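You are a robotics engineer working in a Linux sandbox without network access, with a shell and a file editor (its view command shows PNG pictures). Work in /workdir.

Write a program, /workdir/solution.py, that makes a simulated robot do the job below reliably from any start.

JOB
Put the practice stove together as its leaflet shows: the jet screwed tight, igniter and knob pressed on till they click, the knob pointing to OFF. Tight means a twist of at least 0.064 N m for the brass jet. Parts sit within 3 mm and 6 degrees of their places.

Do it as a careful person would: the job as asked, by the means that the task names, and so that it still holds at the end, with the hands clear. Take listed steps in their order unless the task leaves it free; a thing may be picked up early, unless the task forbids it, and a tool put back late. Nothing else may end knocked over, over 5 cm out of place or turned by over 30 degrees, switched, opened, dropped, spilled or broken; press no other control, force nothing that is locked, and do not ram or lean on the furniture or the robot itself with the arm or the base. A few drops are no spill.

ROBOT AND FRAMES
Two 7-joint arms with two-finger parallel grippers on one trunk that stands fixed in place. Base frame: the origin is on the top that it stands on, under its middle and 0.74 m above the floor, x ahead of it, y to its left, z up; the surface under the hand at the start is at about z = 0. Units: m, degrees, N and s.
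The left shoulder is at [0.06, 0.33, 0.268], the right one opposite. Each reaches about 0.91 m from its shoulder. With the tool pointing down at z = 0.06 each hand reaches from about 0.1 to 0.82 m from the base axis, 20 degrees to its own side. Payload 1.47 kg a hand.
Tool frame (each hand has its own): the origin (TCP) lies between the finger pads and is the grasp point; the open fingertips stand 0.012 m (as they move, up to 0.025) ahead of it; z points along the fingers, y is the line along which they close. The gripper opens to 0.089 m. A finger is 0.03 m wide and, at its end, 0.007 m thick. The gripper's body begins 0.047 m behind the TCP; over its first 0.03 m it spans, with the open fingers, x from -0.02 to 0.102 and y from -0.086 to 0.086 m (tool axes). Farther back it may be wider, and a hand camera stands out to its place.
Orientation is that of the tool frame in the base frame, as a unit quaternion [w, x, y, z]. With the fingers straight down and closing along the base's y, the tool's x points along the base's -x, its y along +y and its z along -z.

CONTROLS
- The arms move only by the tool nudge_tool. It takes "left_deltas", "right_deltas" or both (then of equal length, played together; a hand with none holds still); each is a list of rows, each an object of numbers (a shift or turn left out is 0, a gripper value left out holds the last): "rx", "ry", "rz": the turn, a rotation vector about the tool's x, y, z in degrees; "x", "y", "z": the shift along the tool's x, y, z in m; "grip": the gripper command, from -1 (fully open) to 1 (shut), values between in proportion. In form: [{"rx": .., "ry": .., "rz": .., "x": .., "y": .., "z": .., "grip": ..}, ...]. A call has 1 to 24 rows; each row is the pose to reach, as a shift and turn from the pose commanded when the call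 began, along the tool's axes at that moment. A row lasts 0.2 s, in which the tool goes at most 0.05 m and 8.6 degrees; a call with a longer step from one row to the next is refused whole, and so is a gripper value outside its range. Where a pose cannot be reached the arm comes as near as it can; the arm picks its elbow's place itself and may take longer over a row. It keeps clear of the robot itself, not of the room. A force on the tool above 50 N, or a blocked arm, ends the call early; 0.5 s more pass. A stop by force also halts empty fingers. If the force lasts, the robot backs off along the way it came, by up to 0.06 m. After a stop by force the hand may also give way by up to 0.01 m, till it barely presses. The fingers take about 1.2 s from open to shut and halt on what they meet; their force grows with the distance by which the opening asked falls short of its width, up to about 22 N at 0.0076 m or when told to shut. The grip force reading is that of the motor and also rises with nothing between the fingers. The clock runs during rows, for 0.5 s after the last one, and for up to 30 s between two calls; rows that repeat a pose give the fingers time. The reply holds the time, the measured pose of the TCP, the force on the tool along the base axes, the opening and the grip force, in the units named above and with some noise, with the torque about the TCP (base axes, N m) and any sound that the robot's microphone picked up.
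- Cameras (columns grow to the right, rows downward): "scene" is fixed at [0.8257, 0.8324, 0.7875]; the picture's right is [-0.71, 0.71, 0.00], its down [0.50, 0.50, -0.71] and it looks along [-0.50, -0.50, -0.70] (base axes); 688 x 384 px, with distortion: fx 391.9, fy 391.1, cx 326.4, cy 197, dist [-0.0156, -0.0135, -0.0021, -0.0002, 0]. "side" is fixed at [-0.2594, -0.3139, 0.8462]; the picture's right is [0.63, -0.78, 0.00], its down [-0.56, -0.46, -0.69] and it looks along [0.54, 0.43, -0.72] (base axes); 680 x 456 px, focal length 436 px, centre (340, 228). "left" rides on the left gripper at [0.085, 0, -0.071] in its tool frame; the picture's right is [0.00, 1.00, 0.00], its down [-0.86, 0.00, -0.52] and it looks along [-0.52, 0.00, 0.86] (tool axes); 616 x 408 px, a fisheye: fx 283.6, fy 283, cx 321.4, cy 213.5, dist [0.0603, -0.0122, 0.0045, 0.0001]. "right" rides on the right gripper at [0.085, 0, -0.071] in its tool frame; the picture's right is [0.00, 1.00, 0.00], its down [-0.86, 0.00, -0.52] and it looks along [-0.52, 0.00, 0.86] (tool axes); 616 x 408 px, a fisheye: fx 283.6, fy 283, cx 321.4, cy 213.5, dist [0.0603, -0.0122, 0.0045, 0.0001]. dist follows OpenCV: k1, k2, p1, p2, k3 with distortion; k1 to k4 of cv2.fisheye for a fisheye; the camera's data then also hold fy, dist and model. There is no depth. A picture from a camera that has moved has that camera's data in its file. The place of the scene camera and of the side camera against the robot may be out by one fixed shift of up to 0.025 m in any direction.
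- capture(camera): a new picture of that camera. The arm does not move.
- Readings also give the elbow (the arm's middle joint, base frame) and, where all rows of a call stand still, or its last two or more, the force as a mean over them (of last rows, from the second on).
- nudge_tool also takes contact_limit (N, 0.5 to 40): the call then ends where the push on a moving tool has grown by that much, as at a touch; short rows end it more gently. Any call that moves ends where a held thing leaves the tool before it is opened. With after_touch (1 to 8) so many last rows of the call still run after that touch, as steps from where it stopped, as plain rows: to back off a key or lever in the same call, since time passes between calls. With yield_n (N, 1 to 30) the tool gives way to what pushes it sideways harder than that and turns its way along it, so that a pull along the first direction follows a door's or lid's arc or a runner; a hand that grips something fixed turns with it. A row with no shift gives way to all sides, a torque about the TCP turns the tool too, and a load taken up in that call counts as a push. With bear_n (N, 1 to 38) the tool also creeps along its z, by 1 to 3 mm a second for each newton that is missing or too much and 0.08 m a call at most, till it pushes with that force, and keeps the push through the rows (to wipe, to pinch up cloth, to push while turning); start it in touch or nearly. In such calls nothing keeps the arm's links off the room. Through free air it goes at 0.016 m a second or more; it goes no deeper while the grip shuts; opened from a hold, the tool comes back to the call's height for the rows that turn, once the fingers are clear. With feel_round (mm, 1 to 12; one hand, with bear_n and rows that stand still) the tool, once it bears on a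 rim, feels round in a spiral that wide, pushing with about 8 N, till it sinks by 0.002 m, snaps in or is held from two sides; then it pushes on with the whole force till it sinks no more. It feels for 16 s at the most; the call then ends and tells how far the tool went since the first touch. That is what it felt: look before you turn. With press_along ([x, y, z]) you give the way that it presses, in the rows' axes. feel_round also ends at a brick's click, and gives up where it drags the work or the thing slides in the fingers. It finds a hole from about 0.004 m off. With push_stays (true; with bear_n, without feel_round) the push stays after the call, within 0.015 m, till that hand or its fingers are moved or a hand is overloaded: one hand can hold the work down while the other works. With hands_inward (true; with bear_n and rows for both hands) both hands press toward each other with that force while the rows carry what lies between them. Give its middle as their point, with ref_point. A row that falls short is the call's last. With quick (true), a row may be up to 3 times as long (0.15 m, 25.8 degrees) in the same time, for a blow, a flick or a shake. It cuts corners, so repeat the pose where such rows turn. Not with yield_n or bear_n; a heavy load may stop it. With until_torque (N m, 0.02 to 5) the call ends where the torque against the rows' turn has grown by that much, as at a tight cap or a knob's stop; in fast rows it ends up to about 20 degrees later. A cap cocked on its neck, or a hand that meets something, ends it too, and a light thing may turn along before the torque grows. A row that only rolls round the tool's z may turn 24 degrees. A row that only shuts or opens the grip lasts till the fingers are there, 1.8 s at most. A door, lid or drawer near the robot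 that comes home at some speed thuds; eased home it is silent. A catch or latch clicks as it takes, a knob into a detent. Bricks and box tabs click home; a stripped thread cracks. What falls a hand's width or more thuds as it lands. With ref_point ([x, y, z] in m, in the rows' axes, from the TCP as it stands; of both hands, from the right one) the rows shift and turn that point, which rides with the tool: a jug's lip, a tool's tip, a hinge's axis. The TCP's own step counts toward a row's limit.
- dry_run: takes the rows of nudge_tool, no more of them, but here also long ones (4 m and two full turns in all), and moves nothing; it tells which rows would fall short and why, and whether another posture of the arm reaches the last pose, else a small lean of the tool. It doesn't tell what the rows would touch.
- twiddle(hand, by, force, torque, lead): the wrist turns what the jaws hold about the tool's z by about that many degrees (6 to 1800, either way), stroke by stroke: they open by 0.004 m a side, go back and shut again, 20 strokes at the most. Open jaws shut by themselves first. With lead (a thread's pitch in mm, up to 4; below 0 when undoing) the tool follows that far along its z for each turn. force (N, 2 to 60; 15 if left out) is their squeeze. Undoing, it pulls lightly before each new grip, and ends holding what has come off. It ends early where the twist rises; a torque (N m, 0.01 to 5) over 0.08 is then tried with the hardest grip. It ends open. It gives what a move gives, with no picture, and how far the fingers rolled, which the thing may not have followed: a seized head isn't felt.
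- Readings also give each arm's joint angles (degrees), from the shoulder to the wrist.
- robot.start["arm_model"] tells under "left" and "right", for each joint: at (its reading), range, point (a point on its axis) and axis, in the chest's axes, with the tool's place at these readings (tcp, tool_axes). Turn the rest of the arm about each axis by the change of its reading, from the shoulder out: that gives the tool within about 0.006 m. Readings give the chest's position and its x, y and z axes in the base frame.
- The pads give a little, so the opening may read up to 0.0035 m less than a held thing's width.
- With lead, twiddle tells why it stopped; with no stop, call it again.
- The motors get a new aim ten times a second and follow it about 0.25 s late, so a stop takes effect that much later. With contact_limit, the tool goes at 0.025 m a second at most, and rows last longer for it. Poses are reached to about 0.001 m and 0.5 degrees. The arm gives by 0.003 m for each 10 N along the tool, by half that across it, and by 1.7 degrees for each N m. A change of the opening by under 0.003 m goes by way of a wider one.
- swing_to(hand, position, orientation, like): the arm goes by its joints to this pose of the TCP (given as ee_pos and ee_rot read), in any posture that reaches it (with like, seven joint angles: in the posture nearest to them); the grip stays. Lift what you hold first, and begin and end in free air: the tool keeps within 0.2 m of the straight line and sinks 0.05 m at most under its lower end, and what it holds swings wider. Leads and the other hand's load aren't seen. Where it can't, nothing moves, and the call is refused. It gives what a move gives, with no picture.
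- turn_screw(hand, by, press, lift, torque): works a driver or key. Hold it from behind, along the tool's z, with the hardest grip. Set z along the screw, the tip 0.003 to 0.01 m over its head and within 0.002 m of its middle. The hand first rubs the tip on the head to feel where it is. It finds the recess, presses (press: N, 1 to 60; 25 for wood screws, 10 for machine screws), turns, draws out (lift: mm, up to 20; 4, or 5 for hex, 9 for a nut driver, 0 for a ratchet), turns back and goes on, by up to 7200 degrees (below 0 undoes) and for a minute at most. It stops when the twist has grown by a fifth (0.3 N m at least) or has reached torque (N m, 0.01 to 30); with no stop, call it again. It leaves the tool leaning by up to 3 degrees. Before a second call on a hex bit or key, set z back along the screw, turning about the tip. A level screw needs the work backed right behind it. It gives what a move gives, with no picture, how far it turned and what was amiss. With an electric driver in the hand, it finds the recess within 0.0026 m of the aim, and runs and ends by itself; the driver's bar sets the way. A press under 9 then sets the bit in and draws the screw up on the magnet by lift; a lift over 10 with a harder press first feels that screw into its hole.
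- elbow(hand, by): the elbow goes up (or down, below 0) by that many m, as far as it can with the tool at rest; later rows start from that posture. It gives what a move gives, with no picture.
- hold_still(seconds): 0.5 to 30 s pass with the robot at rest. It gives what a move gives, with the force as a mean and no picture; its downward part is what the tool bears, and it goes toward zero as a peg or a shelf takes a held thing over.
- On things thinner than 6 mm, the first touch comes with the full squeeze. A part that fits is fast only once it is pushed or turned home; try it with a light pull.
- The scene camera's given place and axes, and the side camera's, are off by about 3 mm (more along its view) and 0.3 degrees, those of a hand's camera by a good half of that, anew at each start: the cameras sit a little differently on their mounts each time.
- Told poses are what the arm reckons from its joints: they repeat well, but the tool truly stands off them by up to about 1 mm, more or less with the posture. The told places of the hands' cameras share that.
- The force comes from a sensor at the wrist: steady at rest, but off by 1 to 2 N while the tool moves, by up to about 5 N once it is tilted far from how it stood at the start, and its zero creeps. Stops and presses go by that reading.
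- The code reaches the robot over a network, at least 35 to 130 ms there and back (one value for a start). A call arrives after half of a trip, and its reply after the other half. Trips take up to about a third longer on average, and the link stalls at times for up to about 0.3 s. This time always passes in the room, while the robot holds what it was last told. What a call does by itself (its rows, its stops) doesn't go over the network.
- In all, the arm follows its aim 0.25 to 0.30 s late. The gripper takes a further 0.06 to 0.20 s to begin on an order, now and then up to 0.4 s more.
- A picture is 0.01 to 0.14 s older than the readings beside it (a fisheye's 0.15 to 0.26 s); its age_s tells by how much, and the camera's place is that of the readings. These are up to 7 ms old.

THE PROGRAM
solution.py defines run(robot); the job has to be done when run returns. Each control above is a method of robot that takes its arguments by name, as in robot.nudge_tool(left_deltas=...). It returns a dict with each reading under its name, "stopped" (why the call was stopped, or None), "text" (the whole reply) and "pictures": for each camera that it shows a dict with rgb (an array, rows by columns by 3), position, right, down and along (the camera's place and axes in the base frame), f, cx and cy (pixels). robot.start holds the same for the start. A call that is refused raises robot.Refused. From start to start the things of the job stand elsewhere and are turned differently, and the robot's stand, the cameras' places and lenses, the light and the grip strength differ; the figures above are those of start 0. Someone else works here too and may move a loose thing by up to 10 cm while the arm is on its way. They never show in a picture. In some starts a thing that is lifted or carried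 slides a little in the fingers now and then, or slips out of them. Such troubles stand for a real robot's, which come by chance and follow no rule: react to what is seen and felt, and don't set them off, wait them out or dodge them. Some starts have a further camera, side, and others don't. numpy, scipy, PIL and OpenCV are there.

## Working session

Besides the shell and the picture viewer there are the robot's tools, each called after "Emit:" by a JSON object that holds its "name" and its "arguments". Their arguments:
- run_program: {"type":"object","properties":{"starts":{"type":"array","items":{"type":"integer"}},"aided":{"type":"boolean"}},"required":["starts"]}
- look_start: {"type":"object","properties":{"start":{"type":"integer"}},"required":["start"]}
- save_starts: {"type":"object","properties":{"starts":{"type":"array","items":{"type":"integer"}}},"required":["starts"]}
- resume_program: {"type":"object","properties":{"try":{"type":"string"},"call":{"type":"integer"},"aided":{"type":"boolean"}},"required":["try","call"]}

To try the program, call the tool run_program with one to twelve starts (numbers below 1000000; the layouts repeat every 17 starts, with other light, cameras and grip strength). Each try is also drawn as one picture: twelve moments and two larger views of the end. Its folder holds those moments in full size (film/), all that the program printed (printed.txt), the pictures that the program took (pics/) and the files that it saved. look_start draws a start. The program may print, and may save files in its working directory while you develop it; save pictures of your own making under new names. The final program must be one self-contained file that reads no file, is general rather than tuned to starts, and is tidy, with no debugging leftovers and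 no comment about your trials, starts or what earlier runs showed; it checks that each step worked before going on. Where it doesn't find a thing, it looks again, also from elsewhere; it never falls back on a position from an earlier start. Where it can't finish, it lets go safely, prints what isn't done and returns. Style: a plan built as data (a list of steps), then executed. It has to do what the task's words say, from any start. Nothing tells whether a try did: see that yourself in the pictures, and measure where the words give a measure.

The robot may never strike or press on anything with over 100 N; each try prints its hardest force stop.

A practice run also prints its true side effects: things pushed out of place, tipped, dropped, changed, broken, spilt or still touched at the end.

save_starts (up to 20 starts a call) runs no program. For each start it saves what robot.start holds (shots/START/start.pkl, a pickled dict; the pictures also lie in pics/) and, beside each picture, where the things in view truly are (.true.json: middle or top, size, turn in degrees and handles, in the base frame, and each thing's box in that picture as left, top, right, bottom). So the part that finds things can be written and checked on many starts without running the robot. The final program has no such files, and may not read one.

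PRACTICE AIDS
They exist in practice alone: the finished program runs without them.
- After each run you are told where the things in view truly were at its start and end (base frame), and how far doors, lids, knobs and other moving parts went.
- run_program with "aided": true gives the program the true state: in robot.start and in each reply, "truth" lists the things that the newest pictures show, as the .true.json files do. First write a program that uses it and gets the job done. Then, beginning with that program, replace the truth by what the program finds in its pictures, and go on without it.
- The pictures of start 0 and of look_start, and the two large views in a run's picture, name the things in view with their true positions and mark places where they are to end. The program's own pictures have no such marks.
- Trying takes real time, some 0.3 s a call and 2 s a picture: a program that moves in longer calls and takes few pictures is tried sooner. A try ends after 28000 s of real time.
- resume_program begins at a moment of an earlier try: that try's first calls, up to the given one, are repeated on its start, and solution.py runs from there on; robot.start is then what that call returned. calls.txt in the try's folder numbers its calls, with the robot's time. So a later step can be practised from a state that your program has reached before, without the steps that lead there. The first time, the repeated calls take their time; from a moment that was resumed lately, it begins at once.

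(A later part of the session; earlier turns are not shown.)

```bash
cd /workdir; cat src/60_bench.py
```

```text
# ---------------------------------------------------------------- keeping track of the things

TABLE_MIDDLE, TABLE_HALF, NEARBY = (0.3, 0.05), (0.6, 0.85), (0.22, 0.22)
# Where each hand's camera looks straight down from: x, y toward the hand's own side, height.
FIRST_LOOKOUTS = [(0.2, 0.52, 0.42), (0.5, 0.42, 0.46), (0.46, 0.12, 0.46), (0.2, 0.1, 0.42)]
OTHER_LOOKOUTS = [(0.02, 0.6, 0.34), (0.33, 0.62, 0.34), (0.58, 0.5, 0.42), (0.35, 0.3, 0.34), (0.42, 0.0, 0.42),
                  (0.14, 0.05, 0.34)]


class Bench:
    """Where the things are, as far as the hands' cameras have shown.

    rough names the parts that were only seen from afar, doubts holds where to look for those that must be found
    anew, and seated the seat of each step that is done."""

    def __init__(self, rig, steps):
        self.rig, self.steps, self.prongs = rig, steps, [step for step in steps if step.part is PRONG]
        self.poses, self.rough, self.doubts, self.seated = {}, set(), {}, {}
        self.table_edges = self.bare_spots = self.bare_room = None

    @property
    def stove(self):
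        return self.poses[STOVE.name]

    def note(self, name, shape, pose):
        self.poses[name], self.rig.solids[name] = pose, shape.solids(pose)
        if shape is STOVE:
            for step, seat in self.seated.items():
                self.note(step.name, step.part, pose @ seat)
        if shape is HOLDER:
            for step, slot in zip(self.prongs, SLOTS):
                if step.name in self.rough:
                    self.note(step.name, PRONG, pose @ slot)

    def forget(self, name):
        self.rig.solids.pop(name, None)
        self.rough.discard(name)
        return self.poses.pop(name, None)

    def doubt(self, step, pose):
        """Notes that the part is to be looked for on whatever lies under this pose."""
        place = apply(pose, step.part.middle)
        over_stove = self.rig.solids[STOVE.name][0].distance(place * (1, 1, 0)) <= 0
        self.doubts[step.name] = np.r_[place[:2], min(place[2], 0.11 if over_stove else 0.03)]

    def fixtures(self, which=(STOVE, LEAFLET, HOLDER)):
        return [solid for fixture in which for solid in self.rig.solids.get(fixture.name, [])]

    def gaps(self, points, without=()):
        """How far the spots just above these points lie from the nearest known thing."""
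        return np.min([solid.distance(points + 0.01 * UP) for solid in TRUNK + self.rig.obstacles(without)], axis=0)

    def relief(self, grid):
        """The height of the known things that a part could come to rest on."""
        return np.max([(solid.distance(grid + solid.pose[2, 3] * UP) < 0.008) * (solid.pose[2, 3] + solid.half[2])
                       for solid in self.rig.obstacles([LEAFLET.name])], axis=0)

    def on_table(self, points):
        return (points[..., :2] @ self.table_edges[:, :2].T + self.table_edges[:, 2]).max(-1) < 0.02

    def seats(self, step):
        """The step's seats that no other part of the same kind has taken."""
        taken = [seat for other, seat in self.seated.items() if other.part is step.part]
        return [self.stove @ seat for seat in step.seats if all(apart(seat, other) > 0.015 for other in taken)]

    def ledges(self, step):
        spots = apply(self.stove, LEDGES)
        things = [solid for other in self.seated for solid in self.rig.solids[other.name]]
        return [spot for spot in spots if all(solid.distance(spot) > step.part.radius + 0.01 for solid in things)]

    def clear_spots(self, step, near):
        """For each hand a few free places on the table that it reaches with ease; roomy and near ones are preferred."""
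        spots, chosen = self.bare_spots, []
        room = np.minimum(self.bare_room, self.gaps(spots, [step.name])) - step.part.radius
        cost = norm(spots - near, axis=1) + 15 * np.maximum(0, 0.06 - room)
        for arm in self.rig.arms:
            reach, enough = norm(spots[:, :2] - arm.chain.shoulder[:2], axis=1), len(chosen) + 4
            usable = (room > 0.025) & (reach > 0.24) & (reach < 0.52) & (spots[:, 0] > 0.1)
            for spot in spots[usable][np.argsort(cost[usable])]:
                if len(chosen) < enough and all(norm(spot - other) > 0.07 for other in chosen):
                    chosen.append(spot)
        return chosen

    # Taking pictures

    def look_over(self, lookouts):
        views = []
        for arm in self.rig.arms:
            arm.set_opening(FULL_OPENING)
            for x, y, height in lookouts:
                if arm.go_to_any([camera_aimed(np.array([x, y * arm.side, 0]), height, yaw, 31)
                                  for yaw in range(0, 360, 30)]) is not None:
                    views.append(arm.look())
        return views

    def look_round(self, target, distance, count, arm=None):
        """Views of a point from several sides, by this arm or the nearer one, and by the other if need be."""
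        views, arm = [], arm or min(self.rig.arms, key=lambda arm: norm((arm.chain.shoulder - target)[:2]))
        for arm in (arm, arm.other):
            first = yaw_of(arm.pose) + 180
            arm.set_opening(FULL_OPENING)
            for side in (0, 120, -120)[:count]:
                for slack, farther in ((15, 0), (45, 0.06), (90, 0.14)):
                    if arm.go_to_any([camera_aimed(target, distance + farther, first + side + turn, pitch)
                                      for turn in (0, -slack, slack) for pitch in (0, farther * 200)]) is not None:
                        views.append(arm.look())
                        break
            if len(views) >= min(count, 2):
                return views
        raise Trouble("neither hand gets a view of the place")

    # The first look at everything

    def survey(self):
        """Finds the fixtures, sets both hands' cameras by the stove, and finds the parts."""
        self.rig.solids["unknown"] = [Solid.block(upright(), (0.25, 1), (-1, 1), (0, 0.27))]
        self.rig.call("nudge_tool", **{f"{arm.name}_deltas": arm.rows_to(moved(arm.pose, 0.05 * UP), 0.02)
                                       for arm in self.rig.arms})
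        views, self.rough = self.look_over(FIRST_LOOKOUTS), {step.name for step in self.prongs}
        for fixture in (STOVE, LEAFLET, HOLDER):
            if not self.find_fixture(fixture, views):
                views += self.look_over(OTHER_LOOKOUTS)
                if not self.find_fixture(fixture, views):
                    raise Hopeless(f"the {fixture.name} is not to be seen")
        self.forget("unknown")
        for arm in reversed(self.rig.arms):
            self.calibrate(arm)
        for fixture in (LEAFLET, HOLDER):
            self.find_fixture(fixture, views)
        table = Overhead(views, [view.depth(self.rig.obstacles()) for view in views], TABLE_MIDDLE, TABLE_HALF, 0.003)
        bare = table.layer("table", 0) > 0.5
        self.table_edges = ConvexHull(table.grid[table.cell * ndimage.distance_transform_edt(bare) > 0.02, :2]).equations
        on_table = self.on_table(table.grid)
        for step in sorted(self.steps, key=lambda step: -step.part.radius):
            if step.name not in self.poses:
                score, pose = table.best(step.part.spots(upright(), "table")[:2], (0,),
                                         on_table & (self.gaps(table.grid) > 0.004))
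                if score > 0.45:
                    self.note(step.name, step.part, pose)
                    if step.part.marks:
                        self.doubt(step, pose)
        self.rough = set(self.poses)
        room = table.cell * ndimage.distance_transform_edt(bare | (self.gaps(table.grid) < 0.015))
        self.bare_spots, self.bare_room = table.grid[::10, ::10].reshape(-1, 3), room[::10, ::10].ravel()

    def find_fixture(self, fixture, views):
        before = self.forget(fixture.name)
        depths = [view.depth(self.fixtures()) for view in views]
        score, pose = Overhead(views, depths, TABLE_MIDDLE, TABLE_HALF, 0.006).best(fixture.spots, range(0, 360, 3))
        found = fit(views, depths, fixture.pieces, pose, (0.005, 0.005, 0, 0, 0, 2))
        seen = score * found.support > 0.05
        if seen or before is not None:
            self.note(fixture.name, fixture, found.pose if seen else before)
        return seen

    def calibrate(self, arm):
        """Measures how the camera sits on the hand, from views of the stove with the hand turned."""
        burner = apply(self.stove, (0, 0, STOVE_HEIGHT))
        views = self.look_round(burner, 0.24, 3, arm) + self.look_round(burner, 0.17, 1, arm)
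        views = [view for view in views if view.arm is arm]
        change, support, *_ = solve_outlines(
            views, [view.depth() for view in views], STOVE.pieces,
            lambda change: [inv(view.told @ nudged(change[6:])) @ self.stove @ nudged(change) for view in views],
            (0.004, 0.004, 0, 0.1, 0.1, 2, 0.002, 0.002, 0.002, 0.2, 0.2, 0.2), 10)
        if support < 0.6:
            raise Trouble(f"the {arm.name} camera does not show the stove where it should be")
        arm.mount_error, arm.calibrated = nudged(change[6:]), True
        self.note(STOVE.name, STOVE, self.stove @ upright(*change[:2], yaw=change[5]))

    # Measuring things whose place is about known

    def silhouettes(self, view, steps):
        """The pixels that these parts cover."""
        return view.fill([apply(self.poses[step.name], piece.points) for step in steps if step.name in self.poses
                          for piece in step.part.pieces], np.eye(4), 2)

    def sight_stove(self, views, held=False):
        prongs = [step for step in self.prongs if step in self.seated]
        depths = [view.depth(masked=self.silhouettes(view, prongs) | held) for view in views]
        found = fit(views, depths, STOVE.pieces, self.stove, (0.0007, 0.0007, 0, 0, 0, 0.2), 5)
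        if found.support > 0.8 and found.count > 60:
            self.note(STOVE.name, STOVE, found.pose)

    def sight_holder(self, view):
        pose = self.poses[HOLDER.name]
        depth = view.depth(self.fixtures((STOVE, LEAFLET)), self.silhouettes(view, self.prongs))
        found = fit([view], [depth], HOLDER.pieces, pose, (0.004, 0.004, 0, 0, 0, 2), 10)
        if found.support > 0.7 and found.count > 100:
            self.note(HOLDER.name, HOLDER, found.pose)
        else:
            self.find_fixture(HOLDER, self.look_round(pose[:3, 3], 0.33, 3))

    def lay_on(self, step, views, depths, pose, spread):
        """Lays the part's outlines on the views; shifts and turns count along the base's axes."""
        part, pieces = step.part, step.part.pieces
        if part is PRONG and tilt_of(pose) < 20:
            pieces = [replace(piece, lowest=0.03) for piece in pieces]
        if part is CAP and norm((pose - self.stove @ step.seats[0])[:3, 3]) < 0.005:
            pieces = [rim(21.5, 10.6, "light")]
        about = upright(*apply(pose, part.core.mean(0)))
        return max((fit(views, depths, pieces, pose @ upright(yaw=turn), spread, about=about)
                    for turn in ((0, 20, 40) if part is JET else (0,))), key=lambda found: found.support)

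    def which_way_up(self, step, views, depths, found):
        """The fit or that of the part turned over, as the lines on its underside tell."""
        if not step.part.waist:
            return found
        turned_over = found.pose @ upside_down(2 * step.part.waist)
        other = self.lay_on(step, views, depths, turned_over, (0.002, 0.002, 0.002, 3, 3, 3))
        return other if other.key_support > found.key_support else found

    def tinted(self, step, views, depths, pose):
        """The share of the part, as far as it is in view, that shows its colour."""
        tints = np.concatenate([view.tints(step.part.colour, apply(pose, step.part.core), depth)
                                for view, depth in zip(views, depths)])
        return tints.mean() if len(tints) > 3 else 0.5

    def sight(self, step, view):
        """Notes the exact place of a part that was seen from afar; False if it isn't about there."""
        part, pose = step.part, self.poses[step.name]
        if part is PRONG:
            self.sight_holder(view)
        else:
            overhead = Overhead([view], [view.depth(self.fixtures())], pose[:2, 3], [part.radius + 0.05] * 2, 0.001)
            score, place = overhead.best(part.spots(upright(), "table"), part.yaws(upright(), 6),
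                                         norm(overhead.grid[..., :2] - pose[:2, 3], axis=-1) < 0.018)
            if score > 0.45:
                self.note(step.name, part, place)
        self.rough.discard(step.name)
        return self.refine(step, view)

    def refine(self, step, view):
        """Corrects the part's place by a close view; False if the view shows that it isn't there."""
        pose, depths = self.poses[step.name], [view.depth(self.fixtures())]
        grazing = view.pose[2, 3] - pose[2, 3] < 0.06
        spread = (0.002, 0.002, 0.001 * grazing, 0, 0, 4 if step.part.symmetry or tilt_of(pose) > 10 else 0)
        found = self.lay_on(step, [view], depths, pose, spread)
        if found.support > 0.5 and found.count > 20:
            self.note(step.name, step.part, found.pose)
        plain = found.support > 0.7 and found.count > 40
        return plain or self.tinted(step, [view], depths, self.poses[step.name]) >= 0.5

    def sits_right(self, step, seat, arm, sides, lenience):
        """Whether views from several sides show the part in its seat, within the step's slack times lenience."""
        part = step.part
        views = self.look_round(apply(self.stove @ seat, part.core.mean(0)), 0.17, sides, arm)
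        self.sight_stove(views)
        depths = [view.depth(self.fixtures()) for view in views]
        spread = (0.002, 0.002, 0.002, 3, 3, 3 if part.symmetry else 0)
        found = self.which_way_up(step, views, depths, self.lay_on(step, views, depths, self.stove @ seat, spread))
        off = inv(self.stove @ seat) @ found.pose
        shift = apply(off, part.middle) - part.middle
        misses = (norm(shift[:2]), abs(shift[2]), max(tilt_of(off), abs(yaw_of(off)) if part.symmetry else 0))
        return (min(found.support, found.key_support) > 0.35 and self.tinted(step, views, depths, found.pose) > 0.3
                and np.all(np.divide(misses, step.slack) < lenience))

    # Finding a part that may lie anywhere and any way up

    def colour_depths(self, step, views):
        """The views' depths, without the other parts that have this one's colour."""
        others = [other for other in self.steps if other is not step and other.part.colour == step.part.colour]
        return [view.depth(self.fixtures(), self.silhouettes(view, others)) for view in views]

    def guesses(self, step, views, middle, half, cell, tried=()):
        """Likely poses of the part away from the places tried, as (score, pose, whether it rests flat).

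        Only a near search tries all ways up."""
        part, found = step.part, []
        overhead = Overhead(views, self.colour_depths(step, views), middle, half, cell)
        untried = self.on_table(overhead.grid)
        for place in tried:
            untried &= norm((overhead.grid - place)[..., :2], axis=-1) > 0.03
        on_stove = self.rig.solids[STOVE.name][0].distance(overhead.grid + 0.01 * UP) < 0
        for height, ground, allowed in ((0, "table", untried), (STOVE_HEIGHT, "pale", untried & on_stove)):
            allowed = allowed & (self.gaps(overhead.grid + height * UP) > 0.004)
            for rest in part.rests if allowed.any() else ():
                yaws = part.yaws(rest, 2000 * cell + 3)
                score, place = overhead.best(part.spots(rest, ground), yaws, allowed, height)
                found.append((score, place @ rest, True))
        if max(half) < 0.3:
            relief = self.relief(overhead.grid)
            for score, pose in overhead.tumble(part.colour, part.core, part.shell(), untried, relief)[:60]:
                if all(flat or norm(apply(pose, part.middle) - apply(other, part.middle)) > 0.008
                       or norm((pose - other)[:3, 2]) > 0.4 for _, other, flat in found):
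                    found.append((score, pose, False))
        found = sorted((guess for guess in found if guess[0] > 0.2), key=lambda guess: -guess[0])
        return [guess for rank, guess in enumerate(found) if rank < 8 or guess[2]]

    def weigh(self, step, views, depths, pose, flat):
        """How well the views bear out a guess, and its fit; plain ways of lying count as likelier."""
        found = []
        for spread, bonus in [((0.003, 0.003, 0.003, 6, 6, 6), 0), ((0.003, 0.003, 0, 0, 0, 6), 0.06)][:1 + flat]:
            each = self.lay_on(step, views, depths, pose, spread)
            merit = each.support * self.tinted(step, views, depths, each.pose) * min(1, each.count / 40)
            found.append((merit * min(1, 0.6 + each.key_support) + bonus - 0.1 * (tilt_of(each.pose) > 130), each))
        return max(found, key=lambda each: each[0])

    def turned_right(self, part, views, depths, found):
        """The fit of a nearly round part, turned about its axis to where its key pieces show best."""
        if not part.marks or found.key_support > 0.6:
            return found
        pieces = [piece if piece.key else replace(piece, tone=None) for piece in part.pieces]
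        best = max((fit(views, depths, pieces, found.pose @ upright(yaw=yaw), (0, 0, 0, 0, 0, 5), 4)
                    for yaw in range(0, 360, 10)), key=lambda each: each.support * min(1, each.count / 30))
        return replace(found, pose=best.pose, key_support=best.key_support)

    def recognise(self, step, views, place):
        """Notes the part's whole pose if close views show it near this place."""
        part, depths = step.part, [view.depth(self.fixtures()) for view in views]
        guesses = self.guesses(step, views, place[:2], [part.radius + 0.045] * 2, min(0.001 + part.radius / 50, 0.003))
        guesses += [(1, seat, True) for seat in self.seats(step) if norm((seat[:3, 3] - place)) < 0.07]
        found = [self.weigh(step, views, depths, pose, flat) for _, pose, flat in guesses]
        merit, best = max((each for each in found if norm((apply(each[1].pose, part.middle) - place)[:2]) < 0.07),
                          key=lambda each: each[0], default=(0, None))
        if merit > 0.4:
            best = self.turned_right(part, views, depths, self.which_way_up(step, views, depths, best))
            self.note(step.name, part, part.settled(best.pose))
        return step.name in self.poses

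    def lead(self, step, views, areas, tried):
        """The likeliest untried place of the part in these areas, each a middle and half sizes; None if there is none."""
        depths = [view.depth(self.fixtures()) for view in views]
        leads = [(self.weigh(step, views, depths, pose, flat)[0] + 0.3 * score, pose) for middle, half in areas
                 for score, pose, flat in self.guesses(step, views, middle, half, 0.003, tried) if score > 0.35]
        return apply(max(leads, key=lambda each: each[0])[1], step.part.middle) if leads else None

    def close_in(self, step, place, tried):
        """Looks for the part from close by, and follows what those views show."""
        for _ in range(3):
            if place is None:
                break
            views = self.look_round(place, 0.18 + step.part.radius / 2, 3)
            self.forget(step.name)
            if self.recognise(step, views, place):
                return True
            tried.append(place)
            place = self.lead(step, views, [(place[:2], NEARBY)], tried)
        return False

    def search(self, step, near):
        """Looks for a part round the place where it was last, then over the whole table."""
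        if self.close_in(step, near, []):
            return
        areas = [(TABLE_MIDDLE, TABLE_HALF), *((self.poses[each.name][:2, 3], NEARBY) for each in (STOVE, HOLDER))]
        areas += [] if near is None else [(near[:2], NEARBY)]
        for lookouts in (OTHER_LOOKOUTS, FIRST_LOOKOUTS):
            views, tried = self.look_over(lookouts), []
            if any(self.close_in(step, self.lead(step, views, areas, tried), tried) for _ in range(3)):
                return
        raise Hopeless(f"the {step.name} is not to be seen")

    def locate(self, step):
        if step.name in self.doubts or step.name not in self.poses:
            self.search(step, self.doubts.get(step.name))
            self.doubts.pop(step.name, None)
```

```bash
cd /workdir; cat src/70_work.py src/90_plan.py
```

```text
# ---------------------------------------------------------------- choosing how to move a part

HOVER = 0.06
EDGE_TILT = 75


@dataclass
class Errand:
    """An arm hovers in a posture, takes a part from source, and brings it by the posture end to goal.

    The fingers come with this opening. planned is the tool's pose in the part's frame, and grip the same as it
    turns out to be."""
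    arm: Arm
    hold: Hold
    opening: float
    planned: np.ndarray
    source: np.ndarray
    posture: np.ndarray
    end: np.ndarray
    goal: np.ndarray
    to_seat: bool
    grip: np.ndarray = None


class Planner:
    """Finds errands for one step's part, and avoids those that have failed."""

    def __init__(self, bench, step):
        self.rig, self.bench, self.step, self.part = bench.rig, bench, step, step.part
        self.failed, self.wrist_may_flip, self.spare = [], False, 0.0

    def drawback(self, arm, posture, pose, to_seat):
        """A posture counts as worse if it is far off, has been tried in vain, or hides the part from the camera."""
        tried = [each.posture for each in self.failed if each.arm is arm and each.to_seat == to_seat
                 and each.posture[5] * posture[5] > 0 and apart(each.source, pose) < 0.03]
        if len(tried) > 1:
            return np.inf
        sight = np.linspace((arm.chain.pose(posture) @ CAMERA_MOUNT)[:3, 3], pose[:3, 3] + 0.005 * UP, 30)
        blocked = pose[2, 3] < STOVE_HEIGHT / 2 and self.rig.solids[STOVE.name][0].distance(sight).min() < 0.01
        return (np.abs(posture - arm.posture).max() / 300 + 0.7 * blocked
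                + 1.5 * any(np.abs(posture - earlier).max() < 40 for earlier in tried))

    def errands(self, pose, grips, goals_for, to_seat):
        """Ways to take the part at this pose with one of the grips and bring it to one of that grip's goals.

        The handiest come first."""
        stacked = [step.name for step in self.bench.seated if step.central and self.step.central]
        obstacles, found = self.rig.obstacles([self.step.name, *stacked]), []
        for arm, width in itertools.product(self.rig.arms, {hold.width for hold, _ in grips}):
            balls, usable = hand_balls(width + self.spare), [each for each in grips if each[0].width == width]
            picks = [(cost + self.drawback(arm, posture, pose, to_seat), number, posture) for cost, number, posture
                     in arm.options([pose @ grip for _, grip in usable], balls, obstacles, HOVER)]
            weighed = set()
            for cost, number, posture in sorted(picks, key=lambda pick: pick[0]):
                if (number, posture[5] > 0) in weighed or len(weighed) >= (8 if found else 20) or np.isinf(cost):
                    continue
                weighed.add((number, posture[5] > 0))
                hold, grip = usable[number]
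                goals = goals_for(grip)
                ends = arm.options([goal @ grip for goal in goals], balls, obstacles, self.step.entry + 0.035,
                                   None if self.wrist_may_flip else posture[5])
                found += [(cost + more + np.abs(end - posture).max() / 300,
                           Errand(arm, hold, width + self.spare, grip, pose, posture, end, goals[goal], to_seat))
                          for more, goal, end in ends]
        return [errand for _, errand in sorted(found, key=lambda each: each[0])]

    def first_passable(self, errands, leads_on=lambda goal: True):
        """The first of the errands for which the hand finds its way with the part."""
        blocked = []
        for errand in errands:
            if len(blocked) < 4 and not any(errand.posture is posture for posture in blocked) and leads_on(errand.goal):
                balls = np.vstack([hand_balls(errand.hold.width), self.part.balls(errand.planned)])
                if errand.arm.route(errand.posture, errand.end, balls, self.rig.obstacles([self.step.name]),
                                    errand.arm.other.rest):
                    return errand
                blocked.append(errand.posture)
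        return None

    def seats(self, grip):
        """The poses that the part may have on the stove; a ring is held clear of the igniter and the sockets."""
        turns = self.part.alike
        if self.part.bore:
            held_at = np.degrees(np.arctan2(grip[1, 3], grip[0, 3]))
            turns = [upright(yaw=bearing - held_at) for bearing in (90, 180, 270)]
        return [seat @ turn for seat in self.bench.seats(self.step) for turn in turns]

    def on_edge(self, grip, spots):
        """Poses, swung about the line of the fingers' closing, from which the part tips onto its foot when let go."""
        corners = np.vstack([self.part.corners, apply(grip, finger_shape(self.part.under_holds[0].width)[0])])
        swings = [frame(rotation=spin(side * EDGE_TILT * grip[:3, 1])) for side in (1, -1)]
        return [upright(*spot[:2], 0.001 - apply(swing, corners)[:, 2].min(), yaw) @ swing
                for swing in swings for spot in spots for yaw in range(0, 360, 30)]

    def onward(self, pose):
        """Errands that bring the part to its seat or else stand it up: on the stove's edge, or by tipping it over."""
        part = self.part
        errands = self.errands(pose, part.grips(part.holds[:1]), self.seats, True)
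        if not errands and part is PRONG:
            return self.errands(pose, part.grips(part.side_holds), self.seats, True)
        if not errands and tilt_of(pose) > 20:
            ledges = [upright(*spot, yaw) for spot in self.bench.ledges(self.step) for yaw in range(0, 360, 30)]
            errands = self.errands(pose, part.grips(part.side_holds), lambda _: ledges, False)
        if not errands and tilt_of(pose) > 110:
            spots = self.bench.clear_spots(self.step, pose[:3, 3])
            grips = part.grips(part.under_holds, (-40, 62)) if spots else []
            errands = self.errands(pose, grips, lambda grip: self.on_edge(grip, spots), False)
        return errands

    def to_better_place(self, pose):
        """An errand to a free place from where the part can go onward."""
        part = self.part
        goals = [upright(*spot, yaw) @ rest for spot in self.bench.clear_spots(self.step, pose[:3, 3])
                 for yaw in range(0, 360, 60) for rest in part.rests]
        choices = [part.grips(holds, leans, skews) for skews in ((0,), (-1, 1))[:1 if part.bore else 2]
                   for leans in ((0,), (-8, 8, -15, 15), (-22, 22, -30, 30), (-38, 38, -45, 45))
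                   for holds in (part.side_holds, part.holds[:1], part.holds[1:], part.under_holds)]
        serves = {}

        def leads_on(goal):
            if id(goal) not in serves:
                serves[id(goal)] = bool(self.onward(goal))
            return serves[id(goal)]

        for grips in choices if goals else ():
            errand = self.first_passable(self.errands(pose, grips, lambda _: goals, False), leads_on)
            if errand:
                return errand
        return None

    def plan(self):
        """The next errand. Last resorts are to flip the wrist over with the part, and to open the fingers sparingly."""
        pose = self.bench.poses[self.step.name]
        for self.wrist_may_flip, self.spare in ((False, 0.014), (True, 0.014), (True, 0.005)):
            errand = self.first_passable(self.onward(pose)) or self.to_better_place(pose)
            if errand:
                return errand
        self.failed = []
        raise OutOfReach("neither hand can get at it as it seems to lie")


# ---------------------------------------------------------------- moving a part

ROUNDS = 40
JET_LEAD = 1.25
JET_TORQUE = 0.12
JET_START = 0.0035


class Fitter:
    """Carries out one step, again and again until the part sits right."""

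    def __init__(self, bench, step):
        self.rig, self.bench, self.step, self.part = bench.rig, bench, step, step.part
        self.planner, self.errand, self.mounts, self.rounds = Planner(bench, step), None, 0, 0

    def hover(self):
        errand = self.errand = self.planner.plan()
        errand.arm.other.park()
        errand.arm.set_opening(errand.opening)
        if not errand.arm.travel(errand.posture):
            raise Trouble("the hand finds no way to it")
        return errand

    def pick(self):
        """Takes the part and lifts it."""
        bench, step = self.bench, self.step
        if step.name in bench.rough and not bench.sight(step, self.hover().arm.look()):
            raise Missing("it is not where it was")
        errand = self.hover()
        arm, width = errand.arm, errand.hold.width
        arm.move(drawn_back(errand.source @ errand.planned, HOVER))
        arm.approach(errand.source @ errand.planned)
        if not bench.refine(step, arm.look()):
            raise Missing("it is not where it was")
        errand.source = bench.poses[step.name]
        aim = errand.source @ errand.planned
        short = (aim - arm.pose)[:3, 3] @ aim[:3, 2]
        if short > 0.004:
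            raise Trouble("the fingers did not get down to it")
        arm.move(moved(aim, -max(short, 0) * aim[:3, 2]))
        arm.nudge([{"grip": 1}])
        if not max(width - 0.004, 0.001) < arm.opening < width + 0.004:
            raise Missing("the fingers did not close on it")
        off = inv(aim) @ arm.pose
        off[1, 3] *= bool(self.part.bore)
        errand.grip = errand.planned @ off
        bench.forget(step.name)
        arm.take(self.part.balls(errand.grip))
        arm.move(moved(arm.pose, HOVER * UP), 0.01)
        self.measure_grip(arm.look())

    def measure_grip(self, view):
        """Finds how the part now sits between the pads; it may have slid down and turned."""
        errand, loose = self.errand, 1 if self.part.bore else 0.3
        depths = [view.depth(masked=view.fill([piece.points for piece in STOVE.pieces], self.bench.stove, 3))]
        pads = view.tool @ frame((0, 0, fingertip(errand.hold.width) - 0.005))
        before = view.tool @ inv(errand.grip)
        spread = (0.0012, 0.0005, 0.002, 2 * loose, 2.5, 3 if self.part is CUP else loose)
        fits = [fit([view], depths, self.part.pieces,
                    moved(pads @ frame(rotation=spin((0, turn, 0))) @ inv(pads) @ before, -slide * UP), spread, 6, pads)
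                for slide, turn in itertools.product((0, 0.005, 0.01, 0.015, 0.02), (0, -8, 8))]

        def merit(found):
            change = found.pose @ inv(before) @ pads
            shift, turn = (change - pads)[:3, 3], norm(unspin((inv(pads) @ change)[:3, :3]))
            return ((found.support - 0.3) * found.count / max(np.mean([each.count for each in fits]), 1) - turn / 60
                    - abs(shift[2]) / 0.2 - norm(shift[:2]) / 0.03 - max(shift[2] - 0.001, 0) / 0.02)

        best = max(fits, key=merit)
        if best.support > 0.4:
            errand.grip = inv(best.pose) @ view.tool
            errand.arm.load = self.part.balls(errand.grip)

    def bring(self):
        """Carries the part over its goal, and measures there how it is held and where the goal is."""
        errand, arm = self.errand, self.errand.arm

        def above():
            return moved(errand.goal @ errand.grip, (self.step.entry + 0.035) * UP)

        if not arm.travel(errand.end) and arm.go_to_any([above()]) is None:
            raise Trouble("the hand finds no way with it")
        view = arm.look()
        self.measure_grip(view)
        if errand.to_seat:
            in_stove = inv(self.bench.stove) @ errand.goal
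            self.bench.sight_stove([view], view.fill([self.part.corners], view.tool @ inv(errand.grip), 3))
            errand.goal = self.bench.stove @ in_stove
        if norm(unspin(arm.pose[:3, :3].T @ above()[:3, :3])) > 5:
            arm.go_to_any([above()])

    def insert(self, aside):
        """Lowers the part into its seat. Where it lands on a rim it is pushed, then moved round till it sinks."""
        step, arm, seated = self.step, self.errand.arm, self.errand.goal @ self.errand.grip
        entered = seated[2, 3] + step.entered + self.errand.hold.short
        push = {"bear_n": step.force, "press_along": (-arm.pose[2, :3]).tolist()}
        aim = moved(seated, aside * np.cross(seated[:3, 1], UP))
        arm.settle(moved(aim, (step.entry + 0.008) * UP))
        arm.move(moved(aim, step.lowest * UP), 0.0025, contact_limit=3)
        if arm.pose[2, 3] > entered:
            arm.nudge([{}] * 8, **push)
        if arm.pose[2, 3] > entered or step.catches:
            arm.nudge([{}] * 2, feel_round=3 if step.catches else 5, **push)
        if arm.pose[2, 3] > entered or apart(arm.pose, seated) > 0.012:
            return False
        if not step.fasten and not step.catches and apart(arm.pose, seated) > 0.001:
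            arm.move(moved(arm.pose, 0.001 * UP))
            arm.move(frame((*seated[:2, 3], arm.pose[2, 3]), seated[:3, :3]), 0.001, contact_limit=4)
        return True

    def work_in(self):
        arm = self.errand.arm
        for aside in (0, 0.004, -0.004):
            self.bring()
            if self.insert(aside):
                return
            arm.move(moved(arm.pose, (self.step.entry + 0.02) * UP), 0.005)
        raise Trouble("it does not go in")

    def let_go(self, pose):
        """Leaves the part at this pose, which is yet to be checked."""
        arm = self.errand.arm
        opening = arm.opening + (0.006 if self.part.bore else 0.01)
        self.bench.note(self.step.name, self.part, pose)
        self.bench.doubt(self.step, pose)
        arm.take(None)
        arm.set_opening(opening)
        if self.errand.hold in self.part.under_holds:
            arm.move(moved(arm.pose, -1.4 * self.part.radius * arm.pose[:3, 2] * (1, 1, 0)), 0.005, contact_limit=4)
        arm.withdraw(HOVER)
        self.errand = None

    def set_down(self):
        errand = self.errand
        if self.part is PRONG and tilt_of(errand.goal) < 5:
            self.work_in()
        else:
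            self.bring()
            errand.arm.settle(moved(errand.goal @ errand.grip, (self.step.entry + 0.008) * UP))
            errand.arm.move(moved(errand.goal @ errand.grip, -0.003 * UP), 0.0025, contact_limit=3)
        self.let_go(errand.goal)

    def mount(self):
        bench, step, errand = self.bench, self.step, self.errand
        seat, self.rig.heard = inv(bench.stove) @ errand.goal, ""
        self.work_in()
        bench.doubt(step, errand.goal)
        if step.fasten:
            step.fasten(errand)
        self.let_go(errand.goal)
        lenience, self.mounts = min(1 + 0.15 * self.mounts, 1.45), self.mounts + 1
        if step.slack and not any(bench.sits_right(step, seat, errand.arm, sides, lenience) for sides in (2, 3)):
            raise (Hopeless if step.fasten else Trouble)(f"the {step.name} does not sit right")
        bench.doubts.pop(step.name)
        bench.seated[step] = seat

    def free_hand(self):
        """After a mishap, puts back what the hand holds, or else lowers it where it is, and draws the hand away."""
        errand, arm = self.errand, self.errand.arm
        if arm.held_width is None:
            self.errand = None
            arm.set_opening(max(arm.opening, errand.opening))
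            arm.withdraw(np.clip(0.2 - arm.pose[2, 3], 0, HOVER))
        elif errand.goal is not errand.source:
            errand.goal, errand.end, errand.to_seat = errand.source, errand.posture, False
            arm.move(moved(arm.pose, np.clip(0.17 - arm.pose[2, 3], 0, HOVER) * UP), 0.01)
            self.set_down()
        else:
            for _ in range(6):
                if arm.move(moved(arm.pose, -0.06 * UP), 0.005, contact_limit=3):
                    break
            self.let_go(arm.pose @ inv(errand.grip))

    def attempt(self):
        self.bench.locate(self.step)
        self.pick()
        if self.errand.to_seat:
            self.mount()
        else:
            self.set_down()

    def learn_from(self, trouble):
        print(f"{self.step.name}: {trouble}")
        if isinstance(trouble, Dropped):
            self.errand.arm.take(None)
            self.bench.doubt(self.step, trouble.tool @ inv(self.errand.grip))
        elif self.errand:
            self.planner.failed.append(replace(self.errand))
        if isinstance(trouble, Missing):
            self.bench.doubt(self.step, self.bench.poses[self.step.name])

    def perform(self):
        """True once the part sits right; False if it is out of reach for now."""
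        while self.step not in self.bench.seated:
            self.rounds += 1
            if self.rounds > ROUNDS + 3 * bool(self.errand):
                raise Hopeless(f"the {self.step.name} could not be put in place")
            try:
                if self.errand:
                    self.free_hand()
                else:
                    self.attempt()
            except MISHAPS as trouble:
                self.learn_from(trouble)
                if isinstance(trouble, OutOfReach) and not self.errand:
                    self.rounds += 4
                    return False
        return True


def press_till_click(errand):
    """Presses until the part has clicked and stays so when let go; each further try grips it a little higher."""
    arm, seated = errand.arm, errand.goal @ errand.planned
    arm.take(None)
    for force in (8, 12, 16):
        arm.nudge([{"grip": 1}])
        arm.nudge([{}] * 5, bear_n=force)
        arm.set_opening(errand.hold.width + 0.01)
        if arm.rig.heard.rfind("snap") > arm.rig.heard.rfind("pop"):
            return
        arm.move(moved(arm.pose, 0.01 * UP))
        arm.settle(moved(seated, 0.002 * UP))
    raise Trouble("it does not click")


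def screw_tight(errand):
    """Takes a new grip that is square on the thread, then turns until the twist rises with the jet right down."""
    arm, seated = errand.arm, errand.goal @ errand.planned
    arm.take(None)
    arm.set_opening(errand.hold.width + 0.008)
    arm.settle(moved(seated, JET_START * UP))
    for _ in range(4):
        reply = arm.rig.call("twiddle", hand=arm.name, by=720, lead=JET_LEAD, torque=JET_TORQUE)
        if "torque asked for" in (reply["stopped"] or ""):
            if arm.pose[2, 3] < seated[2, 3] + 0.002:
                return
            arm.rig.call("twiddle", hand=arm.name, by=-270, lead=-JET_LEAD)
    raise Trouble("it does not come tight")


# ---------------------------------------------------------------- the plan

@dataclass(eq=False)
class Step:
    """A part and the seats that it may take, in the stove's frame.

    It comes straight down from the height entry over the seat, no farther than lowest, and counts as gone in
    below entered. force is the push while it feels for its seat, which it always does if its far side catches
    without the hand feeling it. It is then looked at, and may be off sideways, in height and in degrees by slack;
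    with no slack, it is the fastening that proves its fit."""
    name: str
    part: Part
    seats: list
    entry: float
    entered: float = 0.003
    lowest: float = -0.004
    force: float = 5.0
    catches: bool = False
    slack: tuple = (0.0027, 0.0025, 4.5)
    fasten: object = None

    @property
    def central(self):
        return norm(self.seats[0][:2, 3]) < 0.001


def on_stove(height, x=0.0, y=0.0):
    return [upright(x, y, STOVE_HEIGHT + height)]


PLAN = [
    Step("igniter", IGNITER, on_stove(0, x=0.053), entry=0.012, entered=0.004, force=8, slack=None,
         fasten=press_till_click),
    Step("jet", JET, on_stove(0), entry=0.009, entered=0.006, slack=None, fasten=screw_tight),
    Step("drip ring", DRIP_RING, on_stove(0), entry=0.034, entered=0.007, force=4, catches=True,
         slack=(0.0027, 0.0016, 1.2)),
    Step("burner cup", CUP, on_stove(0), entry=0.034),
    Step("flame ring", FLAME_RING, on_stove(0.018), entry=0.018),
    Step("flame ring cover", COVER, on_stove(0.030), entry=0.008, lowest=0.0015),
    Step("crown", CROWN, on_stove(0.029), entry=0.012, lowest=-0.001),
    Step("crown cap", CAP, on_stove(0.045), entry=0.008),
    *(Step(f"pan prong {number}", PRONG, SOCKETS, entry=0.026, entered=0.012, lowest=-0.01,
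           slack=(0.004, 0.003, 4.5)) for number in (1, 2, 3, 4)),
    Step("knob", KNOB, on_stove(0.002, y=-0.15), entry=0.013, entered=0.005, force=8, fasten=press_till_click),
]


def look_at_everything(bench):
    for _ in range(3):
        try:
            return bench.survey()
        except MISHAPS as trouble:
            print(trouble)
    raise Hopeless("the things on the table cannot be made out")


def carry_out(plan, bench):
    """Takes the steps in order. Of several like parts, one that is out of reach waits until the others are away."""
    for _, alike in itertools.groupby(plan, lambda step: step.part):
        fitters = [Fitter(bench, step) for step in alike]
        while fitters:
            fitter = fitters.pop(0)
            if not fitter.perform():
                fitters.append(fitter)


def run(robot):
    rig = Rig(robot)
    bench = Bench(rig, PLAN)
    try:
        look_at_everything(bench)
        carry_out(PLAN, bench)
    except Hopeless as reason:
        print(f"Giving up: {reason}")
    for arm in rig.arms:
        try:
            arm.park()
        except Trouble as trouble:
            print(trouble)
    left = [step.name for step in PLAN if step not in bench.seated]
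    print(f"Not done: {', '.join(left)}" if left else "The stove is put together.")
```

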